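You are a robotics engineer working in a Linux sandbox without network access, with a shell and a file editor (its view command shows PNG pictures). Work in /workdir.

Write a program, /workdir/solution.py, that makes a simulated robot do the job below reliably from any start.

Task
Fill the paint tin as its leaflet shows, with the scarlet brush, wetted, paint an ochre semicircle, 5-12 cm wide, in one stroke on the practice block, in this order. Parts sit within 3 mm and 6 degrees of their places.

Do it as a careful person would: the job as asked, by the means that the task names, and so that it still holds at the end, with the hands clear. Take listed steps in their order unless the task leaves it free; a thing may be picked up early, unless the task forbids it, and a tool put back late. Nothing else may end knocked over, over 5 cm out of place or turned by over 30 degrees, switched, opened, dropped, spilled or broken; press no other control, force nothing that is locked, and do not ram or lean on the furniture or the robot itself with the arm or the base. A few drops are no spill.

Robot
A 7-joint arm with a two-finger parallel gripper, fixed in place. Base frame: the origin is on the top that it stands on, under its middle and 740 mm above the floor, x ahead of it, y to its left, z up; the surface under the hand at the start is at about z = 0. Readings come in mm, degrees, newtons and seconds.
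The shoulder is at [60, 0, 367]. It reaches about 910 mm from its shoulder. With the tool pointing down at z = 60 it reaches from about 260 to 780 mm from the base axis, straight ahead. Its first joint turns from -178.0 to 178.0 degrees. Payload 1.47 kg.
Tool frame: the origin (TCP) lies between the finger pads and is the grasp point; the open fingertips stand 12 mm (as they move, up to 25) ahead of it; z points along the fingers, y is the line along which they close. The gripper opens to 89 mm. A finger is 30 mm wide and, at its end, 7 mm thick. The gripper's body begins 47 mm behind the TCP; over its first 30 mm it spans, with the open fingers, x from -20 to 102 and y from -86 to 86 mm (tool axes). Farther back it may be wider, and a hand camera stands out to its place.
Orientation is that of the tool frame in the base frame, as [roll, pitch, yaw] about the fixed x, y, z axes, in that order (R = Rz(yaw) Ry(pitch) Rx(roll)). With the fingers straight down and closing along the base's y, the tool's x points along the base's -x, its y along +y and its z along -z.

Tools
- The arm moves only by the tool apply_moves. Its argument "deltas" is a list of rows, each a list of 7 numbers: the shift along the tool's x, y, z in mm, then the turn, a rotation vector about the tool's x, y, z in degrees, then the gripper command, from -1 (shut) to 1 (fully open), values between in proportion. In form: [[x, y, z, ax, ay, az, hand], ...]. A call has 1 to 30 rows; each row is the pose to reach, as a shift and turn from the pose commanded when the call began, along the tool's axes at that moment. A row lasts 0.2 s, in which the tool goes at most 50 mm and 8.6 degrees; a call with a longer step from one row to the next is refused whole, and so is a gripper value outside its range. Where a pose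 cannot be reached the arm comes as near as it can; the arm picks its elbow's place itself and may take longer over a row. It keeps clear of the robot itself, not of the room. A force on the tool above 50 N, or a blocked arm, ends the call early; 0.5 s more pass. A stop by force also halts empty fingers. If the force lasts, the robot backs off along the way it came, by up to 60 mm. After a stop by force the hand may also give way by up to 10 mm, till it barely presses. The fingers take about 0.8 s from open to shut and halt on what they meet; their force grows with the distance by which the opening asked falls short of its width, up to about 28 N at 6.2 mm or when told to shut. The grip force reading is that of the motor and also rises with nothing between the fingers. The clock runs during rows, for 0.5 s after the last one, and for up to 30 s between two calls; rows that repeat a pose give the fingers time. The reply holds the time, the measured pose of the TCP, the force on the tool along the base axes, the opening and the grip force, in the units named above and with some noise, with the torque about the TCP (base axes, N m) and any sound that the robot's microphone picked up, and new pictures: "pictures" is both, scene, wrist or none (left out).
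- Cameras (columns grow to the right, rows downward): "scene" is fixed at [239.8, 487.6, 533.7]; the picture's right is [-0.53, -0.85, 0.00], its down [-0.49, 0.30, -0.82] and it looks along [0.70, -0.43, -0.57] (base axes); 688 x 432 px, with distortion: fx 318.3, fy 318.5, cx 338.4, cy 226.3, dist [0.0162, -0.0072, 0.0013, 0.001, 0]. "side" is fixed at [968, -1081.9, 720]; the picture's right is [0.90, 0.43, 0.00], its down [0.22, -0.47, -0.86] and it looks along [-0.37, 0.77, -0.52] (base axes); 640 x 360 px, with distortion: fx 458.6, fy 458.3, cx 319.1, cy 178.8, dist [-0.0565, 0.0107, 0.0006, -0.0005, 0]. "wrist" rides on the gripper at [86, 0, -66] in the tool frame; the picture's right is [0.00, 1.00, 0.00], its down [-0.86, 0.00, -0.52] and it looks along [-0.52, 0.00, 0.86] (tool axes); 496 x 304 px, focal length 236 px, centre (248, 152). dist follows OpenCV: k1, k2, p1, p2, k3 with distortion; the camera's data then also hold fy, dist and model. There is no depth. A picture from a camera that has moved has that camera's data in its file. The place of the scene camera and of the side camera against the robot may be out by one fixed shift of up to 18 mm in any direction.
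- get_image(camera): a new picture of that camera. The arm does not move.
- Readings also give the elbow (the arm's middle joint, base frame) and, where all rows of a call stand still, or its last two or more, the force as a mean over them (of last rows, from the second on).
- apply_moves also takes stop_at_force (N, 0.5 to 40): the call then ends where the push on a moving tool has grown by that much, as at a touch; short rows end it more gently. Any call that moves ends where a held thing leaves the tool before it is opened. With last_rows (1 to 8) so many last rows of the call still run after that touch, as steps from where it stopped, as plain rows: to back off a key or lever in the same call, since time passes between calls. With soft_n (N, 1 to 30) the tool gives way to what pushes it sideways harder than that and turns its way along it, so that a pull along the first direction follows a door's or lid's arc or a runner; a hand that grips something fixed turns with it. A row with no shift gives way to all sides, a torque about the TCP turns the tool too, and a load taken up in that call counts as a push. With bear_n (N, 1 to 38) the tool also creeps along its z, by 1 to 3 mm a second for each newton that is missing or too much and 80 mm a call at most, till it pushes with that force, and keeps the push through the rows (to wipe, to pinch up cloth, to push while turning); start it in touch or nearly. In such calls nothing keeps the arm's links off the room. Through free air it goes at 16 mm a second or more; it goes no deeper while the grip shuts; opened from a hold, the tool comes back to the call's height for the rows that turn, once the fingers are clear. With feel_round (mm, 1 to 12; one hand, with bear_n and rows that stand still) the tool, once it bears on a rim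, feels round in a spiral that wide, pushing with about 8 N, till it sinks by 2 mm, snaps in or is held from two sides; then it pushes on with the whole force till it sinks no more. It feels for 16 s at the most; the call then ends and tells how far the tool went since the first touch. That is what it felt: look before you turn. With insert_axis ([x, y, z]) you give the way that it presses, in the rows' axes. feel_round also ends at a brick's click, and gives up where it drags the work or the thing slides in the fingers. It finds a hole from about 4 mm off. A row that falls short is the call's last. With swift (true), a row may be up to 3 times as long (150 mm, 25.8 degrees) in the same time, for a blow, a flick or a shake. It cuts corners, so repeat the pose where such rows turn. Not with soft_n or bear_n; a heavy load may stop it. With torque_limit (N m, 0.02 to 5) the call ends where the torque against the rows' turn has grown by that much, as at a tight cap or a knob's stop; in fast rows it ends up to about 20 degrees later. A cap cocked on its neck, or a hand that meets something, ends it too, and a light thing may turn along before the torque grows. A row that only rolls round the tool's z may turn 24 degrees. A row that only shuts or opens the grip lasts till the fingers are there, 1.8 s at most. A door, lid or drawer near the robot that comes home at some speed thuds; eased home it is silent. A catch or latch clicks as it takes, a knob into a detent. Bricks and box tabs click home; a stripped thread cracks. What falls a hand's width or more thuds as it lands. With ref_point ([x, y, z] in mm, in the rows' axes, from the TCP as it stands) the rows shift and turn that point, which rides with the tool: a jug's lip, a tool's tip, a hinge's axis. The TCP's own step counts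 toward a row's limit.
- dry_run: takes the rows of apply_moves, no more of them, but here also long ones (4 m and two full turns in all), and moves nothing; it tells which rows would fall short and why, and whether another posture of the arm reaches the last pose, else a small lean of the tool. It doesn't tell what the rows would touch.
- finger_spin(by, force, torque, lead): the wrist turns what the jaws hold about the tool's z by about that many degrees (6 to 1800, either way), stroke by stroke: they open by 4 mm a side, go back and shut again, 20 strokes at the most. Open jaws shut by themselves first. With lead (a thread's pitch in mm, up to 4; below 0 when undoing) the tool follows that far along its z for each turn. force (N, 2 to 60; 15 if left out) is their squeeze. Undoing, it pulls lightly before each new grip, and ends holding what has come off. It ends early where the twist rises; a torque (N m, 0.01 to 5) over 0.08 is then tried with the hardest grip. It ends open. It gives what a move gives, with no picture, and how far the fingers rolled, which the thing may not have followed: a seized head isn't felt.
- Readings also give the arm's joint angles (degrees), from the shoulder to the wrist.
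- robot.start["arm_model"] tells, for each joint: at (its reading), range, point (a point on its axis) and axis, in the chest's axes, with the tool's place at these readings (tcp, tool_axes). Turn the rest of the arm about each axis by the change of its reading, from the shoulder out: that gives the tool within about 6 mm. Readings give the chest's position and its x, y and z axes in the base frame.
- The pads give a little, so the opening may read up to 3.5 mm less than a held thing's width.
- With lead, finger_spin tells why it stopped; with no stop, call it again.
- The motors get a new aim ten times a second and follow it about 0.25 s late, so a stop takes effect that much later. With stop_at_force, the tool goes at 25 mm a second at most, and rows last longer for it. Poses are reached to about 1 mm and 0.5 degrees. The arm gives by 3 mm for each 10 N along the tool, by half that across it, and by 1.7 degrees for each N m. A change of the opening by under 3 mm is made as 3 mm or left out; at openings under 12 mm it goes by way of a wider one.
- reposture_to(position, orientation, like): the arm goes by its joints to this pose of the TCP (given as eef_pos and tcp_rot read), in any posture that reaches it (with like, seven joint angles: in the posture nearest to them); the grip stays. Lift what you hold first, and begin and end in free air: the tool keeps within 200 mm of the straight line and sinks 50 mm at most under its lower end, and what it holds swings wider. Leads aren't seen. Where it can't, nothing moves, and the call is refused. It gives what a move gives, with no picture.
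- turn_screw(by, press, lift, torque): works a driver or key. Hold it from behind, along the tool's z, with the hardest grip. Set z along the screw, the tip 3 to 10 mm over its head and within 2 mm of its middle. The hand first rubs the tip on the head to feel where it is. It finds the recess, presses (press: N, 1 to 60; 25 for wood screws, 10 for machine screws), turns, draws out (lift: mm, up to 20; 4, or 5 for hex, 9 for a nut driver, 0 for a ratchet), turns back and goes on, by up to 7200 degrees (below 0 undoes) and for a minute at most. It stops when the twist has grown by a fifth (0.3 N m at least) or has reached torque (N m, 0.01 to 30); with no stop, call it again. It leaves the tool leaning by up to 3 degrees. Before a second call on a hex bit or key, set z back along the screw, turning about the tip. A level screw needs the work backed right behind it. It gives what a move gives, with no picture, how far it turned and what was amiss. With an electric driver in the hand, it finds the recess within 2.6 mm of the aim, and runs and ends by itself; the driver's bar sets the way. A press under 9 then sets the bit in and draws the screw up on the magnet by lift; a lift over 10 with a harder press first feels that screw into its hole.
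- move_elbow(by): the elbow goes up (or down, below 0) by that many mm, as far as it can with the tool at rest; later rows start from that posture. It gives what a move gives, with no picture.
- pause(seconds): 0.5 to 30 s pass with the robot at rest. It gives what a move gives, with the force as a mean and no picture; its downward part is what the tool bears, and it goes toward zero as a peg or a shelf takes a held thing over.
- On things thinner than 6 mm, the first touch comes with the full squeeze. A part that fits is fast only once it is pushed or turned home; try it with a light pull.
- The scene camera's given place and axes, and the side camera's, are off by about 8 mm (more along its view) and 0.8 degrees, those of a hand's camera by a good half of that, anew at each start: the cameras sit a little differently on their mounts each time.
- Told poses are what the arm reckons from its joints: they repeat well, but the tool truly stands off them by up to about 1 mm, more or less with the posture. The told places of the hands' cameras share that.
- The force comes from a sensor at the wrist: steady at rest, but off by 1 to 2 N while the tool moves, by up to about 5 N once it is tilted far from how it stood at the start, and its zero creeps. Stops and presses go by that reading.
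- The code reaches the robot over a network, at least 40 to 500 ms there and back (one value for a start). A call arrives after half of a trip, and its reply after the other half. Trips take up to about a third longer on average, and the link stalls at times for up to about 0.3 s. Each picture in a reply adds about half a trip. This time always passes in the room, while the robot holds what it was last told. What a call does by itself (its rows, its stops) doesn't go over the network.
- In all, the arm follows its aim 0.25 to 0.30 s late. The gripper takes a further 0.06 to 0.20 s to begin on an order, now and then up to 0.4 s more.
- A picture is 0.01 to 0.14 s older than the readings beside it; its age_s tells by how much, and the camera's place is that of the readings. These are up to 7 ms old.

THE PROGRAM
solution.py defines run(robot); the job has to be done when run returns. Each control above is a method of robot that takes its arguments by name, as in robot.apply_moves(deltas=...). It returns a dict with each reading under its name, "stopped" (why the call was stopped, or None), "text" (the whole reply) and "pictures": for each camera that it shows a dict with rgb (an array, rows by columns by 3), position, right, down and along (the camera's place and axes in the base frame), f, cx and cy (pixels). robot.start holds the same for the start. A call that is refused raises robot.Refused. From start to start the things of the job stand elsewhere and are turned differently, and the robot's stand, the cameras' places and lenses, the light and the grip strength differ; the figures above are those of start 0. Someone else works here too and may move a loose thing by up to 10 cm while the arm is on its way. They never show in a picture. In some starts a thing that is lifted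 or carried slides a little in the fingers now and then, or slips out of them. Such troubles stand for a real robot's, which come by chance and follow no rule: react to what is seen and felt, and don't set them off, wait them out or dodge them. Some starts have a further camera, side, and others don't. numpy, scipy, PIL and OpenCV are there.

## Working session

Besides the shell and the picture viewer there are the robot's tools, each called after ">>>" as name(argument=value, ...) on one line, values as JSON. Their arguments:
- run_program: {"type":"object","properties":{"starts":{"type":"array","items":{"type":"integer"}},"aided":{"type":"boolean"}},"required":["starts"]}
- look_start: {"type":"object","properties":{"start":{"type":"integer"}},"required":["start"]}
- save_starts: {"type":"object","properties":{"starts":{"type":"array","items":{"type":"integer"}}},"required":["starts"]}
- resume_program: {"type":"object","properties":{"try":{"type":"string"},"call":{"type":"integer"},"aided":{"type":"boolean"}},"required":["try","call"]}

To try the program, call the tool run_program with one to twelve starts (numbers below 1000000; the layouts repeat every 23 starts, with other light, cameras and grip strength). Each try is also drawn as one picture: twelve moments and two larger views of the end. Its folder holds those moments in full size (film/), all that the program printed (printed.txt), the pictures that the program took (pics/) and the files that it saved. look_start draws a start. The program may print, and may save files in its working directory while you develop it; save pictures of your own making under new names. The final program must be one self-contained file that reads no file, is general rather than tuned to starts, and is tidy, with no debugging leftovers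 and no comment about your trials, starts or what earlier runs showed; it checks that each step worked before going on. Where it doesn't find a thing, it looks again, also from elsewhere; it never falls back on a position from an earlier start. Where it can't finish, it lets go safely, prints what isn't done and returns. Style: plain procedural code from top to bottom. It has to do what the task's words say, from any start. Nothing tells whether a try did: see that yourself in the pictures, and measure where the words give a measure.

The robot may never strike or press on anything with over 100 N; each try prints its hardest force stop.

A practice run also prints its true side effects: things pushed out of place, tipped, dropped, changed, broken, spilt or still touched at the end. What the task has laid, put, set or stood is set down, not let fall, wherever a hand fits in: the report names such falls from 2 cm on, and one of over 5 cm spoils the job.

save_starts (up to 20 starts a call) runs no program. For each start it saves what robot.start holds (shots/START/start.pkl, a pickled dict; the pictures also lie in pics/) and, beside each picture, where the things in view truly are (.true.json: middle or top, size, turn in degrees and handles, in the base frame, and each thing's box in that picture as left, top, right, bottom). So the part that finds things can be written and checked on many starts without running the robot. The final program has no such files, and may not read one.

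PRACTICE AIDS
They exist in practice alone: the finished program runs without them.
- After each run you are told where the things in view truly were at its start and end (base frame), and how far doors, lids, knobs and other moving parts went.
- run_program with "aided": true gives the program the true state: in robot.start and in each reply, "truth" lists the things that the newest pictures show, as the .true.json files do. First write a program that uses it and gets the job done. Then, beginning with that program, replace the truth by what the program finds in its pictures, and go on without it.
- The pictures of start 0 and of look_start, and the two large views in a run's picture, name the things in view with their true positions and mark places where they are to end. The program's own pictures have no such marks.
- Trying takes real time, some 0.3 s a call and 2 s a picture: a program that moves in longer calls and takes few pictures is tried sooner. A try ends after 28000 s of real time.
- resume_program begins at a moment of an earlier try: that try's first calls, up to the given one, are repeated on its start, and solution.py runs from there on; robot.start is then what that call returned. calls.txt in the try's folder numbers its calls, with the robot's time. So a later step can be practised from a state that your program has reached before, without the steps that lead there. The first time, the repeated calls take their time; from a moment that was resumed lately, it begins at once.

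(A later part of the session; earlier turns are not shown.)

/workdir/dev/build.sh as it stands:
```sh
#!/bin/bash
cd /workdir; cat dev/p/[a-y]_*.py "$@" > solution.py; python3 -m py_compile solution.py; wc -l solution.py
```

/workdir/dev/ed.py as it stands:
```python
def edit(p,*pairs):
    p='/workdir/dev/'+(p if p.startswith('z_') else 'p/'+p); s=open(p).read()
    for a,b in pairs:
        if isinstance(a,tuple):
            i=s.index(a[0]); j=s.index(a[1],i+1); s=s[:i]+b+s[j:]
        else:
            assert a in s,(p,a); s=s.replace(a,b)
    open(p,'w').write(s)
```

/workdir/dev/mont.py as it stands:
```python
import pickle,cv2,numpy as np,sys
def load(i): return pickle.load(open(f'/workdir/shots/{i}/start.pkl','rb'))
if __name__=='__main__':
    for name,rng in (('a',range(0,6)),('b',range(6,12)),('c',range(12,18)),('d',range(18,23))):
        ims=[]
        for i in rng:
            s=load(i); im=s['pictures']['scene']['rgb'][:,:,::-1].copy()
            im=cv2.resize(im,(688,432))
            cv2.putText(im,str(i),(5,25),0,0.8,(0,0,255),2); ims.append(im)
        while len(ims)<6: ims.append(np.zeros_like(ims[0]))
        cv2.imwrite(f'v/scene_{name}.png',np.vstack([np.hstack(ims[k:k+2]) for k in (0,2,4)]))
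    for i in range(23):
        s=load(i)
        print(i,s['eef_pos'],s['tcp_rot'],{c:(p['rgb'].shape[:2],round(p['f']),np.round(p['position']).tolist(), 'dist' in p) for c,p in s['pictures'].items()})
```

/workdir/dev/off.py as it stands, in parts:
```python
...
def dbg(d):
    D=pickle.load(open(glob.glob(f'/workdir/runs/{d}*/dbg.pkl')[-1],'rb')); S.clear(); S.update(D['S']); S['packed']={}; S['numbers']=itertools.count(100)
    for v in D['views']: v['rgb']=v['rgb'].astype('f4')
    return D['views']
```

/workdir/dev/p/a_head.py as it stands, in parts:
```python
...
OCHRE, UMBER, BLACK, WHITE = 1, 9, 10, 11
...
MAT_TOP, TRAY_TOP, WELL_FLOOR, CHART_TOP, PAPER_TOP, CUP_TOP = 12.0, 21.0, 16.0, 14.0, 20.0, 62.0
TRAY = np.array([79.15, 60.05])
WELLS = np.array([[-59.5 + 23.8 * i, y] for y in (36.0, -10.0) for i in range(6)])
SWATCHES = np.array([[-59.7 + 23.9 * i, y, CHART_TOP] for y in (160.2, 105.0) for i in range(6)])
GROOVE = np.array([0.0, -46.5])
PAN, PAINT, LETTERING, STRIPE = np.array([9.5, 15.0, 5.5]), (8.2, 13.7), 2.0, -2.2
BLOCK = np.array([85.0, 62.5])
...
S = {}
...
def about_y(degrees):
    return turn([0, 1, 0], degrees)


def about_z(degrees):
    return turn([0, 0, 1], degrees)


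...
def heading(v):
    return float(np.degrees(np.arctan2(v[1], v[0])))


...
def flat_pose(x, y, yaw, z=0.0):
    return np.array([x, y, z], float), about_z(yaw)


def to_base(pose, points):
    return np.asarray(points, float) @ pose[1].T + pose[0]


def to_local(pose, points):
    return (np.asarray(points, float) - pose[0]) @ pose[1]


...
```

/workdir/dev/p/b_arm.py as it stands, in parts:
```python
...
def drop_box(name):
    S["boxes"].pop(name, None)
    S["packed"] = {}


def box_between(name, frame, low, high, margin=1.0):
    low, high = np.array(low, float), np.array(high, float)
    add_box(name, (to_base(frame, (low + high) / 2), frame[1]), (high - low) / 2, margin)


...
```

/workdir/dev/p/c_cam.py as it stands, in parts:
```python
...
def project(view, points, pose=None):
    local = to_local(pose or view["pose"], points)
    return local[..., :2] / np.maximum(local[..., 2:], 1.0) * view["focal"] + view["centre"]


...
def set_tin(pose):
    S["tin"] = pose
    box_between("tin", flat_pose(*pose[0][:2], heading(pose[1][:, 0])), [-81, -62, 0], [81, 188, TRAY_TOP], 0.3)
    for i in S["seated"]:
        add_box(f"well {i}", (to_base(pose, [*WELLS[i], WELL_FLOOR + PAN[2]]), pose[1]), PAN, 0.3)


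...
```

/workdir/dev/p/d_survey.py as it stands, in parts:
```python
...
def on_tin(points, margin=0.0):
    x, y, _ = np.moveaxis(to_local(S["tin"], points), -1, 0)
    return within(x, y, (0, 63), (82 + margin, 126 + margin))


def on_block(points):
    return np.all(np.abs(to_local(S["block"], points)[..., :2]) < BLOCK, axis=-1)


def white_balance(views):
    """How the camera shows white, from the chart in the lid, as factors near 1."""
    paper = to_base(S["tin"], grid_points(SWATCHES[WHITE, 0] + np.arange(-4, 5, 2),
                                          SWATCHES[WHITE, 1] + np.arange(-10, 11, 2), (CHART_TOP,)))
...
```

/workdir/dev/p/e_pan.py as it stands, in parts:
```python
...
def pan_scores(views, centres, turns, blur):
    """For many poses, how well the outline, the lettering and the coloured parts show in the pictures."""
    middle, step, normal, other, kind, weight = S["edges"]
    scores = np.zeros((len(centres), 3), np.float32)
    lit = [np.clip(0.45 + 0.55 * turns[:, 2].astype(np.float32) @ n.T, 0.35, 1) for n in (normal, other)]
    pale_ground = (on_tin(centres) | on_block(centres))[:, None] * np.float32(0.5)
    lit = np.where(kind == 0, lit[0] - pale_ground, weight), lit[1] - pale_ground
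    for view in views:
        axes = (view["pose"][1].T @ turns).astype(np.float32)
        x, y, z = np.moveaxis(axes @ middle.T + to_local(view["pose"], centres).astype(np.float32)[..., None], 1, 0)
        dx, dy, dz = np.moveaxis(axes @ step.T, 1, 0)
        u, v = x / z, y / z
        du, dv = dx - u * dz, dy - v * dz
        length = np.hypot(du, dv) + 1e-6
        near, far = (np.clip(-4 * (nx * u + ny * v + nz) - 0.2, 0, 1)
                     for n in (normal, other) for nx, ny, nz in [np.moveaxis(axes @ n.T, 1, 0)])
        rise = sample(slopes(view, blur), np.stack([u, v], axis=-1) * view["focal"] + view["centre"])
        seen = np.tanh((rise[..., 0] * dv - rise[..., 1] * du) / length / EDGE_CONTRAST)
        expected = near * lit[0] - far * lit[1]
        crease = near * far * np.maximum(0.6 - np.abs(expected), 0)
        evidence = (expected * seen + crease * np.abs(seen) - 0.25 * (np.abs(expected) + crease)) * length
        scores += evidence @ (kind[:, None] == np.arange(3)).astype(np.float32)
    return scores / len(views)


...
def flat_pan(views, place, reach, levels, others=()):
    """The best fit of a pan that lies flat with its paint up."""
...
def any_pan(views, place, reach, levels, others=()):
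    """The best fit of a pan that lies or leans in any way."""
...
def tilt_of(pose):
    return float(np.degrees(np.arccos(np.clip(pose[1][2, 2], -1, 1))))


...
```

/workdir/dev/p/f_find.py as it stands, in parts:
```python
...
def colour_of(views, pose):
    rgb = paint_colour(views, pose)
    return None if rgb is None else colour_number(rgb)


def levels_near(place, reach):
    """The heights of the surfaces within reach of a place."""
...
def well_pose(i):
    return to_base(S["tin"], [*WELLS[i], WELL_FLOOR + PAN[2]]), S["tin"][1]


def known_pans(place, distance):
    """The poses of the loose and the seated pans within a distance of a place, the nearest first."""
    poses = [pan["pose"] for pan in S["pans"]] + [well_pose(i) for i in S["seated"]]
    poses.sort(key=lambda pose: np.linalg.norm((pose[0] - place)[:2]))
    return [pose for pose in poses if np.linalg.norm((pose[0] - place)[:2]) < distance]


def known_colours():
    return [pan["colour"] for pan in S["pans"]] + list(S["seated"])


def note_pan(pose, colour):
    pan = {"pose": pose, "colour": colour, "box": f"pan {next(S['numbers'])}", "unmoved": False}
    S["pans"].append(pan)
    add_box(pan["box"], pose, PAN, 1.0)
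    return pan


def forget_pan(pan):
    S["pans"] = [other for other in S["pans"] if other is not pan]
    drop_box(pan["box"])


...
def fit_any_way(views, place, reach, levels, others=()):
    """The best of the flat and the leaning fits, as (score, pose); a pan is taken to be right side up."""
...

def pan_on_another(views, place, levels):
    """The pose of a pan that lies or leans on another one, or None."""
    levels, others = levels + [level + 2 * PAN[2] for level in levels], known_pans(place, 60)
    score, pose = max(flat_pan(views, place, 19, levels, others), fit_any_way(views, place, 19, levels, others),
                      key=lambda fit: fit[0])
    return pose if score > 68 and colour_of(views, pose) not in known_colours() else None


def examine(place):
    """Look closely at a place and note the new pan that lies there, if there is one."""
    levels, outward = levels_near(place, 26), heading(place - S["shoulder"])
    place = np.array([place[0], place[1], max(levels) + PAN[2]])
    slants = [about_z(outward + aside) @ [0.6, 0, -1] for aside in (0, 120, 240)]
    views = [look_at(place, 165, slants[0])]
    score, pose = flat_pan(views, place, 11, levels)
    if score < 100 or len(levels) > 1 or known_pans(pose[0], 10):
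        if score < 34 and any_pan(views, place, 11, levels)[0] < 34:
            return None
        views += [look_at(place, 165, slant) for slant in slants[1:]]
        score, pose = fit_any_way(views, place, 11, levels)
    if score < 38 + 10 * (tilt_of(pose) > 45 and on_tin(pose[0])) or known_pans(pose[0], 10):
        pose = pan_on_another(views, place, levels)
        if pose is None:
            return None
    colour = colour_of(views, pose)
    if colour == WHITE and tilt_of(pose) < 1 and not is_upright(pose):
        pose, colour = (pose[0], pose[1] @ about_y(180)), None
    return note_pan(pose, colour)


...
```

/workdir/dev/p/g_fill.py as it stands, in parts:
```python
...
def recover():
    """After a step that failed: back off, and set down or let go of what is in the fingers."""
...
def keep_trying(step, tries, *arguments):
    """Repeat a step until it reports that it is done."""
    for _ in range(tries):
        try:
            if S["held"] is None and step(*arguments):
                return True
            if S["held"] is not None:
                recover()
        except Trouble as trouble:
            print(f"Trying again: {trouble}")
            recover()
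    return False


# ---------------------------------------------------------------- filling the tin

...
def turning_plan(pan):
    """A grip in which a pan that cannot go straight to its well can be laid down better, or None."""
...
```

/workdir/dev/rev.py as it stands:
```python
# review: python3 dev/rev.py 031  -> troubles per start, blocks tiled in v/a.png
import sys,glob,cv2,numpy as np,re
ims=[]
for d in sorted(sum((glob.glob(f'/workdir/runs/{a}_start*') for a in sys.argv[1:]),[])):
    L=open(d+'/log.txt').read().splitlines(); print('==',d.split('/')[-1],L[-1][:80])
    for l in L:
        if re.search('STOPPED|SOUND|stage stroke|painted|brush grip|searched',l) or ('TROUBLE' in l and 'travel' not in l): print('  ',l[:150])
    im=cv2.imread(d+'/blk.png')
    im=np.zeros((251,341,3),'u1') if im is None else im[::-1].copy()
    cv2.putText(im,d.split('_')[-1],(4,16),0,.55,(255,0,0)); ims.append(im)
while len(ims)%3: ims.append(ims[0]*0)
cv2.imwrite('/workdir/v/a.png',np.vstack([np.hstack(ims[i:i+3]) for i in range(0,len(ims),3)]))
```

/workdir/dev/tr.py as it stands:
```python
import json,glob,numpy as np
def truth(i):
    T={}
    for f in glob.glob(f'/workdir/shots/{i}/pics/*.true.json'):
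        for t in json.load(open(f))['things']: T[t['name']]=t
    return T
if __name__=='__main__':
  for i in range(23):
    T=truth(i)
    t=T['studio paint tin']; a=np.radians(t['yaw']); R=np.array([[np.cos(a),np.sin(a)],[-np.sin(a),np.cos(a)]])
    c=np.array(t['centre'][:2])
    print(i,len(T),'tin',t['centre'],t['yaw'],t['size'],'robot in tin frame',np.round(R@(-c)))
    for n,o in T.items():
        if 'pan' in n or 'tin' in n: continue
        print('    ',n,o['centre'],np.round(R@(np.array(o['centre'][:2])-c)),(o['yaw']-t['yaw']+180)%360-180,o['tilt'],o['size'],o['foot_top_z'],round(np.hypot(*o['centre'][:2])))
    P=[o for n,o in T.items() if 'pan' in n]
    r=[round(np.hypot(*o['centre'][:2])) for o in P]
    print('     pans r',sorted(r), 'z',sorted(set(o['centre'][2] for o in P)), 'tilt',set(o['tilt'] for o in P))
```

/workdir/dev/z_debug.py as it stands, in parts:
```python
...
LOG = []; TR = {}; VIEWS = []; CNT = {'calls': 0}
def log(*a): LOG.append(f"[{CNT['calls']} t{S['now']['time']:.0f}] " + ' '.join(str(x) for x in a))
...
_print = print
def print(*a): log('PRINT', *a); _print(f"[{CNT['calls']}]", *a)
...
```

```bash
cd /workdir && python3 - <<'E'
exec(open('/workdir/dev/ed.py').read())
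edit('f_find.py',(('def pan_on_another','def examine(place)'),'''def unclear_pan(views, place, levels):
    """The pose of a pan that lies on another one, or on white with only a faint outline to show; else None."""
    levels, others = levels + [level + 2 * PAN[2] for level in levels], known_pans(place, 60)
    fits = flat_pan(views, place, 19, levels, others), fit_any_way(views, place, 19, levels, others)
    for score, pose in sorted(fits, key=lambda fit: -fit[0]):
        outline, colour = pan_scores(views, pose[0][None], pose[1][None], 0.6)[0, 0], colour_of(views, pose)
        if (score > 68 or outline > 18 and on_white(pose[0])) and (colour == WHITE or colour not in known_colours()):
            return pose
    return None


'''),
('''        if score < 34 and any_pan(views, place, 11, levels)[0] < 34:''','''        least = 20 if on_white(place) else 34
        if score < least and any_pan(views, place, 11, levels)[0] < least:'''),
('pose = pan_on_another(','pose = unclear_pan('))
edit('d_survey.py',('''def on_block(points):
    return np.all(np.abs(to_local(S["block"], points)[..., :2]) < BLOCK, axis=-1)
''','''def on_block(points):
    return np.all(np.abs(to_local(S["block"], points)[..., :2]) < BLOCK, axis=-1)


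def on_white(points):
    return on_tin(points) | on_block(points)
'''))
edit('e_pan.py',('(on_tin(centres) | on_block(centres))[:, None]','on_white(centres)[:, None]'))
edit('g_fill.py',('''    """Repeat a step until it reports that it is done."""
    for _ in range(tries):''','''    """Repeat a step until it reports that it is done, or the same trouble keeps coming back."""
    troubles = []
    for _ in range(tries):'''),
('''            print(f"Trying again: {trouble}")
            recover()
''','''            print(f"Trying again: {trouble}")
            recover()
            troubles.append(str(trouble))
            if troubles.count(troubles[-1]) == 6:
                break
'''))
E
sed -n '/^def unclear_pan/,/^def examine_spots/p' dev/p/f_find.py
cat > dev/t45.py <<'E'
exec(open('dev/off.py').read())
import re
rng=np.random.default_rng(int(sys.argv[2]))
n=sys.argv[1]; V=dbg(n); S['pans']=[]
L=open(f'runs/{n}/log.txt').read().splitlines(); trip=[]
for l in L:
    m=re.match(r'\[(\d+) t\d+\] examine \[([^\]]*)\] v(\d+) (.*)',l)
    if not m or int(m[3])>=len(V): continue
    v=int(m[3]); S['tin']=V[v]['tin']; place=to_base(V[v]['tin'],np.array(m[2].split(),float))
    vs=[k for k in range(max(v-3,0),v+1) if np.linalg.norm(project(V[k],np.array([*place[:2],18]))-[248,133])<25 and abs(np.linalg.norm(V[k]['pose'][0]-[*place[:2],18])-165)<100][-3:]
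    if len(vs)==3 and (on_tin(place,30) or on_block(place)): trip.append((vs,place))
for ks,place in trip[:int(sys.argv[3])]:
    vs=[V[k] for k in ks]; S['tin']=vs[-1]['tin']; S['seated']=set(vs[-1]['seated'])
    for p in (place,place+np.r_[rng.uniform(-30,30,2),0]):
        p=p.copy(); levels=levels_near(p,26); p[2]=max(levels)+5.5
        lv=levels+[l+11 for l in levels]; ot=known_pans(p,60)
        f=lambda r:f"{r[0]:3.0f} t{tilt_of(r[1]):3.0f} {to_local(S['tin'],r[1][0]).round()} out{pan_scores(vs,r[1][0][None],r[1][1][None],0.6)[0,0]:3.0f} c{colour_of(vs,r[1])}"
        print(ks[0],to_local(S['tin'],p)[:2].round(),' flat',f(flat_pan(vs,p,19,lv,ot)),' anyway',f(fit_any_way(vs,p,19,lv,ot)),flush=True)
E
(python3 dev/t45.py 040_start38 1 11 > /tmp/g1.txt &  python3 dev/t45.py 039_start38 2 8 > /tmp/g2.txt; python3 dev/t45.py 035_start38 2 8 >> /tmp/g2.txt; wait); cat /tmp/g1.txt /tmp/g2.txt; grep -l "upright False" runs/*/log.txt
```

```text
def unclear_pan(views, place, levels):
    """The pose of a pan that lies on another one, or on white with only a faint outline to show; else None."""
    levels, others = levels + [level + 2 * PAN[2] for level in levels], known_pans(place, 60)
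    fits = flat_pan(views, place, 19, levels, others), fit_any_way(views, place, 19, levels, others)
    for score, pose in sorted(fits, key=lambda fit: -fit[0]):
        outline, colour = pan_scores(views, pose[0][None], pose[1][None], 0.6)[0, 0], colour_of(views, pose)
        if (score > 68 or outline > 18 and on_white(pose[0])) and (colour == WHITE or colour not in known_colours()):
            return pose
    return None


def examine(place):
    """Look closely at a place and note the new pan that lies there, if there is one."""
    levels, outward = levels_near(place, 26), heading(place - S["shoulder"])
    place = np.array([place[0], place[1], max(levels) + PAN[2]])
    slants = [about_z(outward + aside) @ [0.6, 0, -1] for aside in (0, 120, 240)]
    views = [look_at(place, 165, slants[0])]
    score, pose = flat_pan(views, place, 11, levels)
    if score < 100 or len(levels) > 1 or known_pans(pose[0], 10):
        least = 20 if on_white(place) else 34
        if score < least and any_pan(views, place, 11, levels)[0] < least:
            return None
        views += [look_at(place, 165, slant) for slant in slants[1:]]
        score, pose = fit_any_way(views, place, 11, levels)
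    if score < 38 + 10 * (tilt_of(pose) > 45 and on_tin(pose[0])) or known_pans(pose[0], 10):
        pose = unclear_pan(views, place, levels)
        if pose is None:
            return None
    colour = colour_of(views, pose)
    if colour == WHITE and tilt_of(pose) < 1 and not is_upright(pose):
        pose, colour = (pose[0], pose[1] @ about_y(180)), None
    return note_pan(pose, colour)


def examine_spots(spots, enough, apart=20):
83 [-32. -11.]  flat  23 t  0 [-20. -15.  26.] out 21 c11  anyway  23 t  0 [-20. -14.  26.] out 21 c11
83 [-59. -10.]  flat   5 t  0 [-64.   8.  21.] out  6 c11  anyway  15 t 82 [-52. -12.  44.] out  1 c6
85 [-12. -10.]  flat  31 t  0 [-21. -14.  26.] out 29 c11  anyway  30 t  0 [-21. -14.  26.] out 29 c11
85 [-39. -31.]  flat  31 t  0 [-21. -14.  26.] out 29 c11  anyway  31 t  0 [-21. -14.  26.] out 29 c11
91 [-12.  -4.]  flat  23 t  0 [-21. -14.  26.] out 23 c11  anyway  23 t  0 [-21. -14.  26.] out 23 c11
91 [ -8. -15.]  flat  23 t  0 [-21. -14.  26.] out 23 c11  anyway  23 t  0 [-21. -14.  26.] out 23 c11
123 [12. 36.]  flat   8 t  0 [31. 34. 30.] out  7 c4  anyway  21 t 13 [15. 35. 29.] out  1 c3
123 [18. 56.]  flat   8 t  0 [17. 70. 30.] out  7 c10  anyway  35 t 93 [ 9. 65. 30.] out 11 c11
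126 [36. 36.]  flat   9 t  0 [32. 35. 30.] out  9 c4  anyway  18 t 95 [38. 51. 31.] out  7 cNone
126 [64. 39.]  flat   8 t  0 [55. 35. 30.] out -5 c5  anyway  23 t 62 [78. 39. 20.] out  6 c10
129 [-12.  36.]  flat   6 t  0 [-30.  16.  21.] out  8 c11  anyway  20 t  0 [-10.  33.  30.] out -1 c2
129 [-14.  51.]  flat  10 t  0 [-17.  59.  21.] out  9 c11  anyway  23 t 80 [-22.  64.  35.] out 10 c10
132 [-59. -10.]  flat   7 t  0 [-39.   9.  21.] out  7 c11  anyway  15 t 27 [-63.  17.  19.] out 14 c11
132 [-77. -20.]  flat   8 t  0 [-64. -35.  17.] out  7 c11  anyway  12 t 92 [-80. -13.  39.] out  1 cNone
135 [60. 36.]  flat   7 t  0 [64. 15. 17.] out  8 c11  anyway  13 t 88 [75. 35. 25.] out  4 cNone
135 [62. 24.]  flat   7 t  0 [64. 15. 17.] out  8 c11  anyway  14 t 21 [63. 16. 19.] out 15 c11
138 [-36.  36.]  flat   8 t  0 [-40.  34.  32.] out  9 c1  anyway  20 t 85 [-41.  63.  34.] out 12 c10
138 [-30.  14.]  flat  11 t  0 [-40.  14.  21.] out 12 c11  anyway  11 t  0 [-41.  14.  21.] out 12 c11
141 [-60.  36.]  flat   8 t  0 [-39.  15.  21.] out  9 c11  anyway  22 t 87 [-52.  34.  30.] out  7 c0
141 [-45.  18.]  flat  12 t  0 [-51.  14.  21.] out 12 c11  anyway  12 t  0 [-51.  14.  21.] out 12 c11
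157 [-58. 159.]  flat   7 t  0 [-51. 144.  28.] out  8 c11  anyway  14 t 81 [-57. 162.  28.] out  2 c0
157 [-45. 174.]  flat  11 t  0 [-29. 157.  30.] out-22 c2  anyway  13 t 88 [-54. 187.  23.] out  1 cNone
247 [-60. 158.]  flat   8 t  0 [-51. 147.  30.] out  8 c1  anyway  17 t 73 [-52. 156.  41.] out  1 c0
247 [-48. 144.]  flat   8 t  0 [-56. 133.  19.] out  6 c11  anyway  17 t 72 [-51. 156.  41.] out  1 c0
331 [-58. 167.]  flat   1 t  0 [-59. 149.  17.] out  3 c0  anyway  15 t 76 [-59. 160.  29.] out  4 c0
331 [-34. 186.]  flat   0 t  0 [-18. 178.  19.] out  1 c10  anyway  13 t 75 [-33. 174.  44.] out  3 c1
335 [ 35. 160.]  flat   2 t  0 [ 26. 139.  19.] out  3 c11  anyway  11 t 85 [ 33. 152.  29.] out  3 c4
335 [ 21. 166.]  flat   2 t  0 [ 18. 182.  30.] out  0 c10  anyway  13 t 64 [ 14. 167.  31.] out  4 c3
51 [-60.  36.]  flat  73 t  0 [-59.  37.  22.] out 14 c0  anyway  73 t  0 [-59.  37.  22.] out 14 c0
51 [-48.  22.]  flat  73 t  0 [-60.  37.  22.] out 13 c0  anyway   9 t  0 [-43.  42.  22.] out  9 c11
55 [-59.  37.]  flat  65 t  0 [-59.  37.  22.] out  4 c0  anyway  65 t  0 [-59.  37.  22.] out  4 c0
55 [-34.  55.]  flat  11 t  0 [-53.  73.  22.] out  9 c10  anyway  24 t 75 [-28.  64.  33.] out  5 c10
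58 [-36. 134.]  flat   5 t  0 [-57. 127.  20.] out  4 c11  anyway  13 t 86 [-34. 122.  44.] out  6 c7
58 [-50. 140.]  flat   5 t  0 [-57. 127.  20.] out  4 c11  anyway  11 t 86 [-52. 144.  44.] out  3 c0
61 [-12.  80.]  flat   8 t  0 [-24.  67.  38.] out  8 c10  anyway  22 t 87 [-2. 63. 25.] out  0 c10
61 [14. 61.]  flat  11 t  0 [35. 68. 38.] out  9 c11  anyway  27 t 91 [25. 67. 25.] out 12 cNone
64 [ 9. 78.]  flat   8 t  0 [25. 67. 38.] out 10 c10  anyway  23 t100 [16. 68. 26.] out 15 cNone
64 [-1. 65.]  flat   9 t  0 [-14.  67.  38.] out  7 c10  anyway  26 t 87 [ 3. 63. 26.] out -1 c10
67 [-59.  82.]  flat   6 t  0 [-58.  77.  18.] out  8 c11  anyway  14 t 92 [-63.  65.  29.] out  2 c10
67 [-37.  85.]  flat   5 t  0 [-56.  85.  20.] out  6 c11  anyway  13 t 95 [-55.  65.  28.] out  7 c10
71 [-59.  29.]  flat  63 t  0 [-59.  37.  22.] out  4 c0  anyway  63 t  0 [-59.  37.  22.] out  4 c0
71 [-69.  25.]  flat  64 t  0 [-59.  37.  22.] out  4 c0  anyway  64 t  0 [-59.  37.  22.] out  4 c0
87 [15. 60.]  flat   6 t  0 [22. 64. 38.] out  8 c11  anyway  34 t 95 [15. 66. 25.] out 15 cNone
87 [ 7. 56.]  flat   6 t  0 [-5. 73. 27.] out  7 c10  anyway  33 t 95 [ 8. 66. 25.] out 14 cNone
runs/039_start37/log.txt
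```

```bash
cd /workdir && grep -n -A22 "upright False" runs/039_start37/log.txt | cut -c1-200 | head -40; cat > dev/t46.py <<'E'
exec(open('dev/off.py').read())
V=dbg('040_start38'); S['now']={'joint angles':V[85]['posture'].tolist(),'finger_gap':50}; S['failed grips']=[]
rng=np.random.default_rng(0)
def tryit(pose,tag):
    pan=note_pan(pose,None); t=time.time(); r=turning_plan(pan); forget_pan(pan)
    print(tag,to_local(S['tin'],pose[0]).round(),r and (np.round(r['grip'],1).tolist(),r['laying tilt'],round(r['cost'],1)),round(time.time()-t,1),flush=True)
tryit((np.array([227,374,26.5]),about_z(124)@about_y(180)),'real')
for k in range(14):
    loc=[rng.uniform(-30,65),rng.uniform(-45,2),26.5]; yaw=rng.uniform(0,180)
    tryit((to_base(S['tin'],loc),S['tin'][1]@about_z(yaw)@about_y(180)),f'down yaw{yaw:.0f}')
for k in range(8):
    loc=[rng.uniform(-60,60),rng.uniform(85,165),19.5]; yaw=rng.uniform(0,180)
    tryit((to_base(S['tin'],loc),S['tin'][1]@about_z(yaw)@about_y(180)),f'lid down yaw{yaw:.0f}')
for k in range(4):
    loc=[rng.uniform(-60,60),rng.uniform(85,165),19.5]; yaw=rng.uniform(0,180)
    tryit((to_base(S['tin'],loc),S['tin'][1]@about_z(yaw)),f'lid up yaw{yaw:.0f}')
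for i in (7,9,11):
    tryit((well_pose(i)[0],S['tin'][1]@about_y(180)),f'well down {i}')
E
python3 dev/t46.py
```

```text
38:[182 t343] upright False v55
39-[182 t343] examine [-126.   -32.5   14. ] v55 (None, 180, -120) | yellow ochre w d[-0.2  0.9  0.5] tilt 180 yaw -121.0
40-[182 t343] turning None 180 ([0.0, -130.0, 0.0, 8.0, -3.2], -30.0, np.float64(44.0), np.float64(45.2), array([ 89.,  48.,  -2., 135.,  26., -52.,   4.]))
41-[187 t351] check_pan None v56 -120.3 | yellow ochre w d[-0.2  0.9  0.5] tilt 180 yaw -121.0
42-[189 t354]   down err(tool) [ 0.2 -0.5 -0.2] rot [ 0.1  0.3 -0. ] 
43-[191 t357] took 30.0 20.9
44-[199 t374]   down err(tool) [-3.9  0.1 -7.9] rot [-0.1  0.2  0. ] stopped
45-[199 t374] touch 0.77 [-0.7, -0.4, -0.2] 30.0
46-[201 t377] aside [ -60.1 -144.6   -0.5]
47-[209 t394] examine [ -60.1 -144.6   -0.5] v59 (None, 92, 144) | yellow ochre w d[0.2 0.5 0.2] tilt 90 yaw 105.0
48-[209 t394] turning None 93 ([180.0, -90.0, 0.0, -8.0, 6.0], 0.0, np.float64(44.0), np.float64(33.6), array([  44.,   49.,    0.,   88.,    1.,   46., -139.]))
49-[213 t408] check_pan None v60 -162.3 | orange whole p d[0.6 0.5 0.3] tilt 90 yaw 6.0
50-[215 t412]   down err(tool) [ 0.1 -0.5 -0.3] rot [ 0. -0. -0.] 
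51-[217 t415] took 30.0 21.0
52-[222 t427]   down err(tool) [ -0.5  -0.4 -11.7] rot [-0.2 -0.3  0. ] stopped
53-[222 t427] touch 3.7 [-0.6, 0.0, -0.4] 30.0
54-[224 t430] aside [  -0.1 -164.6   -0.5]
55-[231 t444] examine [  -0.1 -164.6   -0.5] v63 (2, 91, -165) | orange whole p d[-0.1  0.5  0.4] tilt 90 yaw 48.0
56-[231 t444] turning None 92 ([0.0, 80.0, 0.0, 8.0, 3.0], 50.0, np.float64(44.0), np.float64(8.1), array([ 91.,  46.,  -4.,  95., -14.,  38., -89.]))
57-[235 t451] check_pan None v64 10.5 | rose whole pan d[-0.2  0.3  0.3] tilt 90 yaw -7.0
58-[237 t455]   down err(tool) [0.1 0.9 0.2] rot [-0.2 -0.5 -0.3] 
59-[239 t458] took 30.0 21.1
60-[245 t472]   down err(tool) [ 5.3  0.2 -4.6] rot [0.  0.1 0.2] stopped
real [-20. -15.  26.] ([180.0, -120.0, 0.0, 12.0, -0.5], -20.0, np.float64(45.5)) 0.7
down yaw7 [ 31. -32.  26.] ([180.0, -130.0, 0.0, 8.0, -3.2], -30.0, np.float64(45.1)) 0.7
down yaw164 [-28.  -7.  26.] ([0.0, -140.0, 0.0, 4.0, -4.5], -40.0, np.float64(49.6)) 0.7
down yaw98 [ 28. -11.  26.] ([180.0, -120.0, 0.0, 8.0, -2.2], -20.0, np.float64(44.1)) 0.7
down yaw0 [59. -7. 26.] ([180.0, -130.0, 0.0, 8.0, -3.2], -30.0, np.float64(48.1)) 0.7
down yaw131 [ 51. -43.  26.] ([0.0, 140.0, 0.0, -4.0, -4.5], 40.0, np.float64(49.1)) 0.8
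down yaw97 [-13.  -4.  26.] ([180.0, -120.0, 0.0, 8.0, -2.2], -20.0, np.float64(43.8)) 0.7
down yaw5 [ -2. -25.  26.] ([180.0, -130.0, 0.0, 8.0, -3.2], -30.0, np.float64(45.0)) 0.7
down yaw116 [-18. -13.  26.] ([180.0, -130.0, 0.0, 8.0, -3.2], -30.0, np.float64(45.6)) 0.8
down yaw179 [ 28. -27.  26.] ([180.0, -120.0, 0.0, 8.0, -2.2], -20.0, np.float64(45.5)) 0.8
down yaw117 [ 63. -13.  26.] ([180.0, -120.0, 0.0, 8.0, -2.2], -20.0, np.float64(44.6)) 0.7
down yaw24 [ 35. -27.  26.] ([180.0, -120.0, 0.0, 8.0, -2.2], -20.0, np.float64(44.4)) 0.7
down yaw56 [ 39. -20.  26.] ([180.0, 130.0, 0.0, -8.0, -3.2], 30.0, np.float64(44.6)) 0.7
down yaw168 [16. -3. 26.] ([0.0, -140.0, 0.0, 4.0, -4.5], -40.0, np.float64(52.8)) 0.8
down yaw58 [  4. -18.  26.] ([180.0, 130.0, 0.0, -8.0, -3.2], 30.0, np.float64(44.6)) 0.7
lid down yaw70 [ 11. 112.  20.] None 3.8
lid down yaw112 [ 47. 103.  20.] None 3.9
lid down yaw142 [-50. 152.  20.] None 3.9
lid down yaw11 [-31. 155.  20.] None 3.9
lid down yaw81 [-20.  97.  20.] None 3.8
lid down yaw9 [ 36. 103.  20.] None 3.9
lid down yaw16 [-11. 101.  20.] None 3.9
lid down yaw121 [ 10. 109.  20.] None 3.8
lid up yaw66 [-36. 160.  20.] ([90.0, 0.0, 0.0, 0.0, -2.2], 0.0, np.float64(5.9)) 2.7
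lid up yaw167 [-47. 135.  20.] ([90.0, 0.0, 0.0, 0.0, -2.2], 0.0, np.float64(6.0)) 2.7
lid up yaw90 [ -7. 161.  20.] ([90.0, 0.0, 0.0, 0.0, -2.2], 0.0, np.float64(5.8)) 2.7
lid up yaw179 [ -9. 135.  20.] ([90.0, 0.0, 0.0, 0.0, -2.2], 0.0, np.float64(6.1)) 2.7
well down 7 [-36. -10.  22.] ([180.0, -130.0, 0.0, 12.0, -5.5], -30.0, np.float64(61.7)) 3.8
well down 9 [ 12. -10.  22.] ([180.0, -130.0, 0.0, 12.0, -5.5], -30.0, np.float64(61.9)) 3.9
well down 11 [ 60. -10.  22.] ([180.0, -130.0, 0.0, 12.0, -5.5], -30.0, np.float64(62.0)) 3.8
```

```bash
cd /workdir && grep -n '"tin"' dev/p/*.py | grep -v 'S\["tin"\]'; python3 - <<'E'
exec(open('/workdir/dev/ed.py').read())
edit('c_cam.py',('''    box_between("tin", flat_pose(*pose[0][:2], heading(pose[1][:, 0])), [-81, -62, 0], [81, 188, TRAY_TOP], 0.3)
''','''    for name, (low, high) in TIN_PARTS.items():
        box_between(name, (pose[0] * [1, 1, 0], pose[1]), (*low, 0), high, 0.3)
'''))
edit('a_head.py',('''TRAY = np.array([79.15, 60.05])
''','''TRAY = np.array([79.15, 60.05])
TIN_PARTS = {"tray": ((-81, -62), (81, 71, TRAY_TOP)), "lid": ((-81, 62), (81, 188, CHART_TOP + 0.5)),
             "left rim": ((-81, 62), (-74, 188, TRAY_TOP)), "right rim": ((74, 62), (81, 188, TRAY_TOP)),
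             "far rim": ((-81, 179), (81, 188, TRAY_TOP))}
'''))
E
sed -i "s/^rng=np.random.default_rng(0)/drop_box('tin'); set_tin(S['tin']); rng=np.random.default_rng(0)/" dev/t46.py; python3 dev/t46.py | grep -v "^down"; dev/build.sh dev/z_debug.py
```

```text
dev/p/c_cam.py:275:    box_between("tin", flat_pose(*pose[0][:2], heading(pose[1][:, 0])), [-81, -62, 0], [81, 188, TRAY_TOP], 0.3)
real [-20. -15.  26.] ([180.0, -120.0, 0.0, 12.0, -0.5], -20.0, np.float64(45.5)) 0.8
lid down yaw70 [ 11. 112.  20.] ([180.0, -130.0, 0.0, 8.0, -3.2], -30.0, np.float64(44.6)) 0.8
lid down yaw112 [ 47. 103.  20.] ([180.0, -130.0, 0.0, 8.0, -3.2], -30.0, np.float64(46.0)) 0.8
lid down yaw142 [-50. 152.  20.] ([0.0, -130.0, 0.0, 8.0, -3.2], -30.0, np.float64(44.2)) 0.8
lid down yaw11 [-31. 155.  20.] ([0.0, -140.0, 0.0, 4.0, -5.2], -40.0, np.float64(57.4)) 4.5
lid down yaw81 [-20.  97.  20.] ([180.0, -130.0, 0.0, 8.0, -3.2], -30.0, np.float64(44.6)) 0.9
lid down yaw9 [ 36. 103.  20.] ([0.0, -120.0, 0.0, 12.0, -0.5], -20.0, np.float64(45.4)) 0.9
lid down yaw16 [-11. 101.  20.] ([0.0, -120.0, 0.0, 12.0, -0.5], -20.0, np.float64(45.0)) 0.9
lid down yaw121 [ 10. 109.  20.] ([180.0, -130.0, 0.0, 8.0, -3.2], -30.0, np.float64(46.2)) 0.9
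lid up yaw66 [-36. 160.  20.] ([180.0, 0.0, 0.0, 8.0, 3.8], 0.0, np.float64(3.8)) 3.3
lid up yaw167 [-47. 135.  20.] ([90.0, 0.0, 0.0, 0.0, 3.8], 0.0, np.float64(2.3)) 3.0
lid up yaw90 [ -7. 161.  20.] ([180.0, 0.0, 0.0, 0.0, 3.8], 0.0, np.float64(3.5)) 3.3
lid up yaw179 [ -9. 135.  20.] ([90.0, 0.0, 0.0, 0.0, 3.8], 0.0, np.float64(2.4)) 2.8
well down 7 [-36. -10.  22.] ([180.0, -130.0, 0.0, 12.0, -5.5], -30.0, np.float64(61.7)) 4.8
well down 9 [ 12. -10.  22.] ([180.0, -130.0, 0.0, 12.0, -5.5], -30.0, np.float64(61.9)) 4.8
well down 11 [ 60. -10.  22.] ([180.0, -130.0, 0.0, 12.0, -5.5], -30.0, np.float64(62.0)) 4.8
2221 solution.py
```

```bash
cd /workdir && python3 dev/rev.py 040 >/dev/null 2>&1; python3 - <<'E'
import cv2,numpy as np
cv2.imwrite('v/a.png',np.hstack([cv2.imread(f'runs/040_start{n}/blk.png') for n in (41,43,44)]))
E
```

```text
(no output)
```

View /workdir/v/a.png

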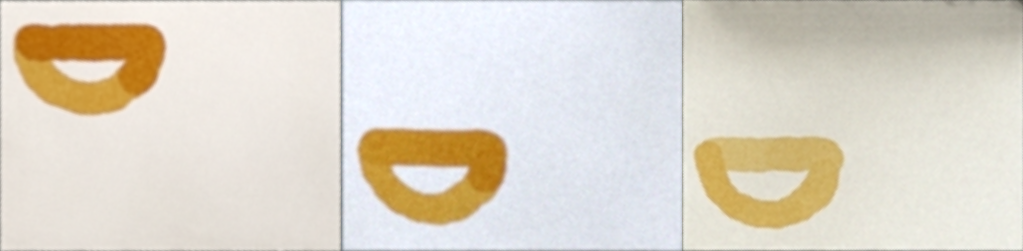

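>>> run_program(starts=[38,27], aided=true)

```text
start 38: the program ran to its end; ended at 1015 s after 512 calls; force stops 0; side effects: none; picture: runs/041_start38/film.png
truly, at the start (base frame, mm): studio paint tin middle [241.0, 354.0, 17.0], turned -89.0 degrees; lemon yellow whole pan middle [259.0, 739.0, 18.0], turned 170.0 degrees; yellow ochre whole pan middle [254.0, 499.0, 18.0], turned 24.0 degrees; orange whole pan middle [339.0, 518.0, 18.0], turned 148.0 degrees; cadmium red whole pan middle [342.0, 737.0, 18.0], turned -51.0 degrees; rose whole pan middle [219.0, 699.0, 18.0], turned 163.0 degrees; violet whole pan middle [148.0, 592.0, 14.0], turned -96.0 degrees; cobalt blue whole pan middle [279.0, 654.0, 18.0], turned 89.0 degrees; turquoise whole pan middle [46.0, 587.0, 6.0], turned -63.0 degrees; sap green whole pan middle [145.0, 440.0, 13.0], turned -75.0 degrees; burnt umber whole pan middle [81.0, 255.0, 6.0], turned -100.0 degrees; lamp black whole pan middle [172.0, 495.0, 18.0], turned 90.0 degrees; chinese white whole pan middle [421.0, 559.0, 18.0], turned -174.0 degrees; travel brush tube middle [389.0, 556.0, 24.0], turned -89.0 degrees; scarlet brush middle [335.0, 80.0, 27.0], turned 91.0 degrees; practice block middle [234.0, 149.0, 16.0], turned -89.0 degrees
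truly, at the end (base frame, mm): studio paint tin middle [242.0, 353.0, 17.0], turned -89.0 degrees; lemon yellow whole pan middle [277.0, 413.0, 22.0], turned 91.0 degrees; yellow ochre whole pan middle [277.0, 389.0, 22.0], turned 91.0 degrees; orange whole pan middle [278.0, 366.0, 22.0], turned 91.0 degrees; cadmium red whole pan middle [278.0, 341.0, 22.0], turned 91.0 degrees; rose whole pan middle [278.0, 317.0, 22.0], turned -89.0 degrees; violet whole pan middle [279.0, 293.0, 22.0], turned 91.0 degrees; cobalt blue whole pan middle [231.0, 412.0, 22.0], turned 90.0 degrees; turquoise whole pan middle [232.0, 388.0, 22.0], turned -90.0 degrees; sap green whole pan middle [232.0, 365.0, 22.0], turned 91.0 degrees; burnt umber whole pan middle [232.0, 341.0, 22.0], turned 91.0 degrees; lamp black whole pan middle [233.0, 317.0, 22.0], turned -89.0 degrees; chinese white whole pan middle [233.0, 293.0, 22.0], turned 90.0 degrees; travel brush tube middle [196.0, 352.0, 20.0], turned -89.0 degrees; scarlet brush middle [335.0, 78.0, 27.0], turned 90.0 degrees; practice block middle [234.0, 149.0, 16.0], turned -89.0 degrees
[222] Trying again: it did not go into its place
[507] The tin is filled and the semicircle is painted.
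real 1154 cpu 62 calls 508 looks 109

start 27: the program ran to its end; ended at 967 s after 496 calls; force stops 0; side effects: none; picture: runs/041_start27/film.png
truly, at the start (base frame, mm): studio paint tin middle [227.0, 415.0, 17.0], turned -91.0 degrees; lemon yellow whole pan middle [150.0, 785.0, 18.0], turned 30.0 degrees; yellow ochre whole pan middle [212.0, 551.0, 18.0], turned 108.0 degrees; orange whole pan middle [431.0, 302.0, 18.0], turned -9.0 degrees; cadmium red whole pan middle [276.0, 562.0, 18.0], turned 91.0 degrees; rose whole pan middle [147.0, 558.0, 18.0], turned 40.0 degrees; violet whole pan middle [253.0, 784.0, 18.0], turned -153.0 degrees; cobalt blue whole pan middle [416.0, 664.0, 18.0], turned 107.0 degrees; turquoise whole pan middle [130.0, 707.0, 10.0], turned 166.0 degrees; sap green whole pan middle [244.0, 687.0, 18.0], turned 178.0 degrees; burnt umber whole pan middle [224.0, 600.0, 18.0], turned -64.0 degrees; lamp black whole pan middle [131.0, 502.0, 12.0], turned -51.0 degrees; chinese white whole pan middle [447.0, 559.0, 18.0], turned -12.0 degrees; travel brush tube middle [380.0, 613.0, 24.0], turned -91.0 degrees; scarlet brush middle [313.0, 139.0, 27.0], turned 89.0 degrees; practice block middle [214.0, 210.0, 16.0], turned -91.0 degrees
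truly, at the end (base frame, mm): studio paint tin middle [226.0, 415.0, 17.0], turned -91.0 degrees; lemon yellow whole pan middle [263.0, 474.0, 22.0], turned 89.0 degrees; yellow ochre whole pan middle [262.0, 451.0, 22.0], turned 89.0 degrees; orange whole pan middle [262.0, 426.0, 22.0], turned 89.0 degrees; cadmium red whole pan middle [261.0, 403.0, 22.0], turned -91.0 degrees; rose whole pan middle [261.0, 379.0, 22.0], turned -91.0 degrees; violet whole pan middle [261.0, 355.0, 22.0], turned -90.0 degrees; cobalt blue whole pan middle [217.0, 475.0, 22.0], turned 89.0 degrees; turquoise whole pan middle [216.0, 451.0, 22.0], turned 89.0 degrees; sap green whole pan middle [216.0, 428.0, 22.0], turned -91.0 degrees; burnt umber whole pan middle [216.0, 404.0, 22.0], turned 89.0 degrees; lamp black whole pan middle [215.0, 379.0, 22.0], turned -91.0 degrees; chinese white whole pan middle [215.0, 356.0, 22.0], turned 89.0 degrees; travel brush tube middle [179.0, 416.0, 21.0], turned -91.0 degrees; scarlet brush middle [312.0, 138.0, 27.0], turned 89.0 degrees; practice block middle [214.0, 210.0, 16.0], turned -91.0 degrees
[491] The tin is filled and the semicircle is painted.
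real 1114 cpu 57 calls 492 looks 105
```

```bash
cd /workdir; python3 dev/rev.py 041 | cut -c1-200; awk -F'[][ ]' '$2>198 && $2<250' runs/041_start38/log.txt | cut -c1-200
```

```text
== 041_start27 [491 t964] PRINT The tin is filled and the semicircle is painted.
   [451 t862] brush grip [180.0, 0.0, 15.0, 13.2, 83.0] [ 32.   9.  -2. 164.   1.   7. -60.]
   [476 t928] stage stroke 300 31 84 [  41.    5.    2.  161.   56.   18. -131.] [180.0, 40.3, 15.0, 13.2, 83.8]
   [489 t960] painted True v103
   [491 t964] PRINT The tin is filled and the semicircle is painted.
== 041_start38 [507 t1012] PRINT The tin is filled and the semicircle is painted.
   [466 t911] brush grip [180.0, 0.0, 15.0, 13.2, 83.0] [ 15.   8.   1. 165.  -2.   8. -72.]
   [493 t979] stage stroke 300 35 85 [  30.   -0.    1.  165.   42.   19. -130.] [180.0, 41.9, 15.0, 13.2, 85.2]
   [505 t1009] painted True v107
   [507 t1012] PRINT The tin is filled and the semicircle is painted.
[201 t396] check_pan 3 v59 38.7 | cadmium red wh d[-0.2  0.8  0.5] tilt 0 yaw -141.0
[203 t400]   down err(tool) [-0.3 -0.2  0.1] rot [-0.1 -0.1 -0. ] 
[205 t403] took 30.0 27.8
[207 t408] tin True [242.1 353.7  -0.1] -89.22 v60
[209 t413]   down err(tool) [ 0.1 -0.5 -9.6] rot [-0.  0. -0.] stopped
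[209 t413] touch 5.6 [-0.1, -0.3, -0.3] 30.0
[212 t418]   down err(tool) [-0.3 -0.  -8.1] rot [-0.  0. -0.] stopped
[212 t418] touch 4.1 [0.0, -0.3, -0.7] 30.0
[215 t422]   down err(tool) [  0.6   0.2 -10.5] rot [-0.  0. -0.] stopped
[215 t422] touch 6.5 [-0.1, -0.8, -0.1] 30.0
[218 t426]   down err(tool) [ 0.6 -0.9 -7.7] rot [ 0.1 -0.  -0. ] stopped
[218 t426] touch 3.7 [0.7, -0.7, -0.8] 30.0
[221 t430]   down err(tool) [  0.7  -0.3 -10.7] rot [-0.  -0.   0.4] stopped
[221 t430] touch 6.7 [-0.4, -1.1, 0.4] 30.0
[222 t431] PRINT Trying again: it did not go into its place
[227 t442]   down err(tool) [ 0.3  0.3 -9.8] rot [ 0.  -0.  -0.3] stopped
[227 t442] touch 1.8 [-0.4, -0.8, 0.2] 30.0
[229 t445] aside [-140.4   15.5   12.1]
[231 t448] examine [-140.4   15.5   12.1] v61 (3, 0, 135) | cadmium red wh d[-0.2 -0.2  0.5] tilt 0 yaw 136.0
[234 t452] check_pan 3 v62 135.9 | cadmium red wh d[ 0.4 -0.1  0.5] tilt 0 yaw 136.0
[236 t456]   down err(tool) [-0.4  0.1  0.1] rot [-0.1  0.  -0.2] 
[238 t459] took 30.0 27.5
[240 t461] tin True [242.1 353.1   0. ] -89.24 v63
[242 t468]   down err(tool) [ 0.1  0.2 -3.9] rot [ 0.1  0.5 -0. ] stopped
[242 t468] touch -0.1 [-0.9, -0.2, -0.1] 30.0
[245 t472] tin True [242.  353.2   0.1] -89.27 v64
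[245 t472] sits 3 True | cadmium red wh d[-0.1 -0.7  0.4] tilt 0 yaw 91.0
[245 t472] turning 4 0 ([270.0, 10.0, 0.0, 0.0, 1.4], 10.0, np.float64(33.0), np.float64(3.8), array([78., 61., -0., 69., -1., 40.,  5.]))
[249 t481] check_pan 4 v65 162.9 | rose whole pan d[-0.4  0.7  0.5] tilt 0 yaw 163.0
```

View /workdir/v/a.png

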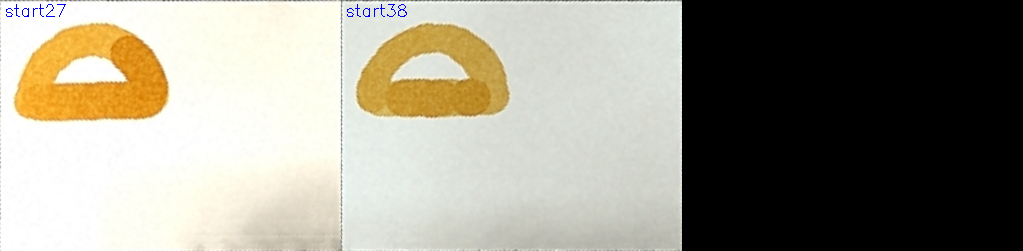

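```bash
cd /workdir && cat dev/z_res.py; sed -n 330,336p runs/040_start38/calls.txt | cut -c1-160
```

```text
def restore(robot, d, hold):
    D = pickle.load(open(f'/workdir/runs/{d}/dbg.pkl', 'rb')); S.clear(); S.update(D['S'])
    S.update({'robot': robot, 'now': robot.start, 'packed': {}, 'numbers': itertools.count(100), 'grip': -1.0, 'held': 'brush', 'width': 9.6, 'way out': None})
    drop_box('brush'); keep_brush(hold)
def show_block():
    v = look_at(S['block'][0] + UP * 20, 200)
    g = level_grid(S['block'], -BLOCK, BLOCK, PAPER_TOP, 0.33)
    cv2.imwrite('blk.png', seen_at(v, g)[0][:, :, ::-1].astype('u1'))
330 638.8 s apply_moves
331 640.5 s apply_moves
332 642.6 s reposture_to
333 643.8 s pause
334 645.6 s apply_moves
335 647.1 s reposture_to
336 648.5 s reposture_to
```

```bash
cd /workdir && cat > dev/z_r2.py <<'E'

def run(robot):
    D = pickle.load(open('/workdir/runs/040_start38/dbg.pkl', 'rb')); S.clear(); S.update(D['S'])
    S.update({'robot': robot, 'now': robot.start, 'packed': {}, 'numbers': itertools.count(100), 'grip': -1.0, 'held': 'pan', 'width': 30, 'way out': None, 'load': np.zeros((1, 4)), 'survey': [], 'laying tilt': 0})
    del D; drop_box('tin'); set_tin(S['tin'])
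    try:
        recover()
        print(keep_trying(fill_well, 6, 7))
    except Exception: _print(traceback.format_exc()[-900:])
    open('log.txt', 'w').write('\n'.join(LOG) + '\n')
    pickle.dump({'views': VIEWS, 'S': {k: v for k, v in S.items() if k not in ('robot', 'now', 'survey', 'numbers', 'packed')}}, open('dbg.pkl', 'wb'))
E
dev/build.sh dev/z_debug.py dev/z_r2.py
```

```text
2232 solution.py
```

>>> resume_program(try="040_start38", call=332, aided=true)

```text
start 38: the program ran to its end; ended at 839 s after 107 calls; force stops 0; side effects: none; picture: runs/042_start38/film.png
truly, at the start (base frame, mm): studio paint tin middle [241.0, 354.0, 17.0], turned -89.0 degrees; lemon yellow whole pan middle [259.0, 739.0, 18.0], turned 170.0 degrees; yellow ochre whole pan middle [254.0, 499.0, 18.0], turned 24.0 degrees; orange whole pan middle [339.0, 518.0, 18.0], turned 148.0 degrees; cadmium red whole pan middle [342.0, 737.0, 18.0], turned -51.0 degrees; rose whole pan middle [219.0, 699.0, 18.0], turned 163.0 degrees; violet whole pan middle [148.0, 592.0, 14.0], turned -96.0 degrees; cobalt blue whole pan middle [279.0, 654.0, 18.0], turned 89.0 degrees; turquoise whole pan middle [46.0, 587.0, 6.0], turned -63.0 degrees; sap green whole pan middle [145.0, 440.0, 13.0], turned -75.0 degrees; burnt umber whole pan middle [81.0, 255.0, 6.0], turned -100.0 degrees; lamp black whole pan middle [172.0, 495.0, 18.0], turned 90.0 degrees; chinese white whole pan middle [421.0, 559.0, 18.0], turned -174.0 degrees; travel brush tube middle [389.0, 556.0, 24.0], turned -89.0 degrees; scarlet brush middle [335.0, 80.0, 27.0], turned 91.0 degrees; practice block middle [234.0, 149.0, 16.0], turned -89.0 degrees
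truly, at the end (base frame, mm): studio paint tin middle [242.0, 354.0, 17.0], turned -89.0 degrees; lemon yellow whole pan middle [277.0, 413.0, 22.0], turned 91.0 degrees; yellow ochre whole pan middle [278.0, 390.0, 22.0], turned 91.0 degrees; orange whole pan middle [278.0, 367.0, 22.0], turned 91.0 degrees; cadmium red whole pan middle [278.0, 342.0, 22.0], turned 91.0 degrees; rose whole pan middle [279.0, 318.0, 22.0], turned -90.0 degrees; violet whole pan middle [279.0, 294.0, 22.0], turned -89.0 degrees; cobalt blue whole pan middle [231.0, 413.0, 22.0], turned 91.0 degrees; turquoise whole pan middle [231.0, 390.0, 22.0], turned -89.0 degrees; sap green whole pan middle [145.0, 440.0, 13.0], turned -75.0 degrees; burnt umber whole pan middle [81.0, 255.0, 6.0], turned -100.0 degrees; lamp black whole pan middle [172.0, 495.0, 18.0], turned 90.0 degrees; chinese white whole pan middle [421.0, 559.0, 18.0], turned -174.0 degrees; travel brush tube middle [389.0, 556.0, 24.0], turned -89.0 degrees; scarlet brush middle [335.0, 80.0, 27.0], turned 91.0 degrees; practice block middle [234.0, 149.0, 16.0], turned -89.0 degrees
[35] Trying again: the pan did not show as it was
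[107] True
```

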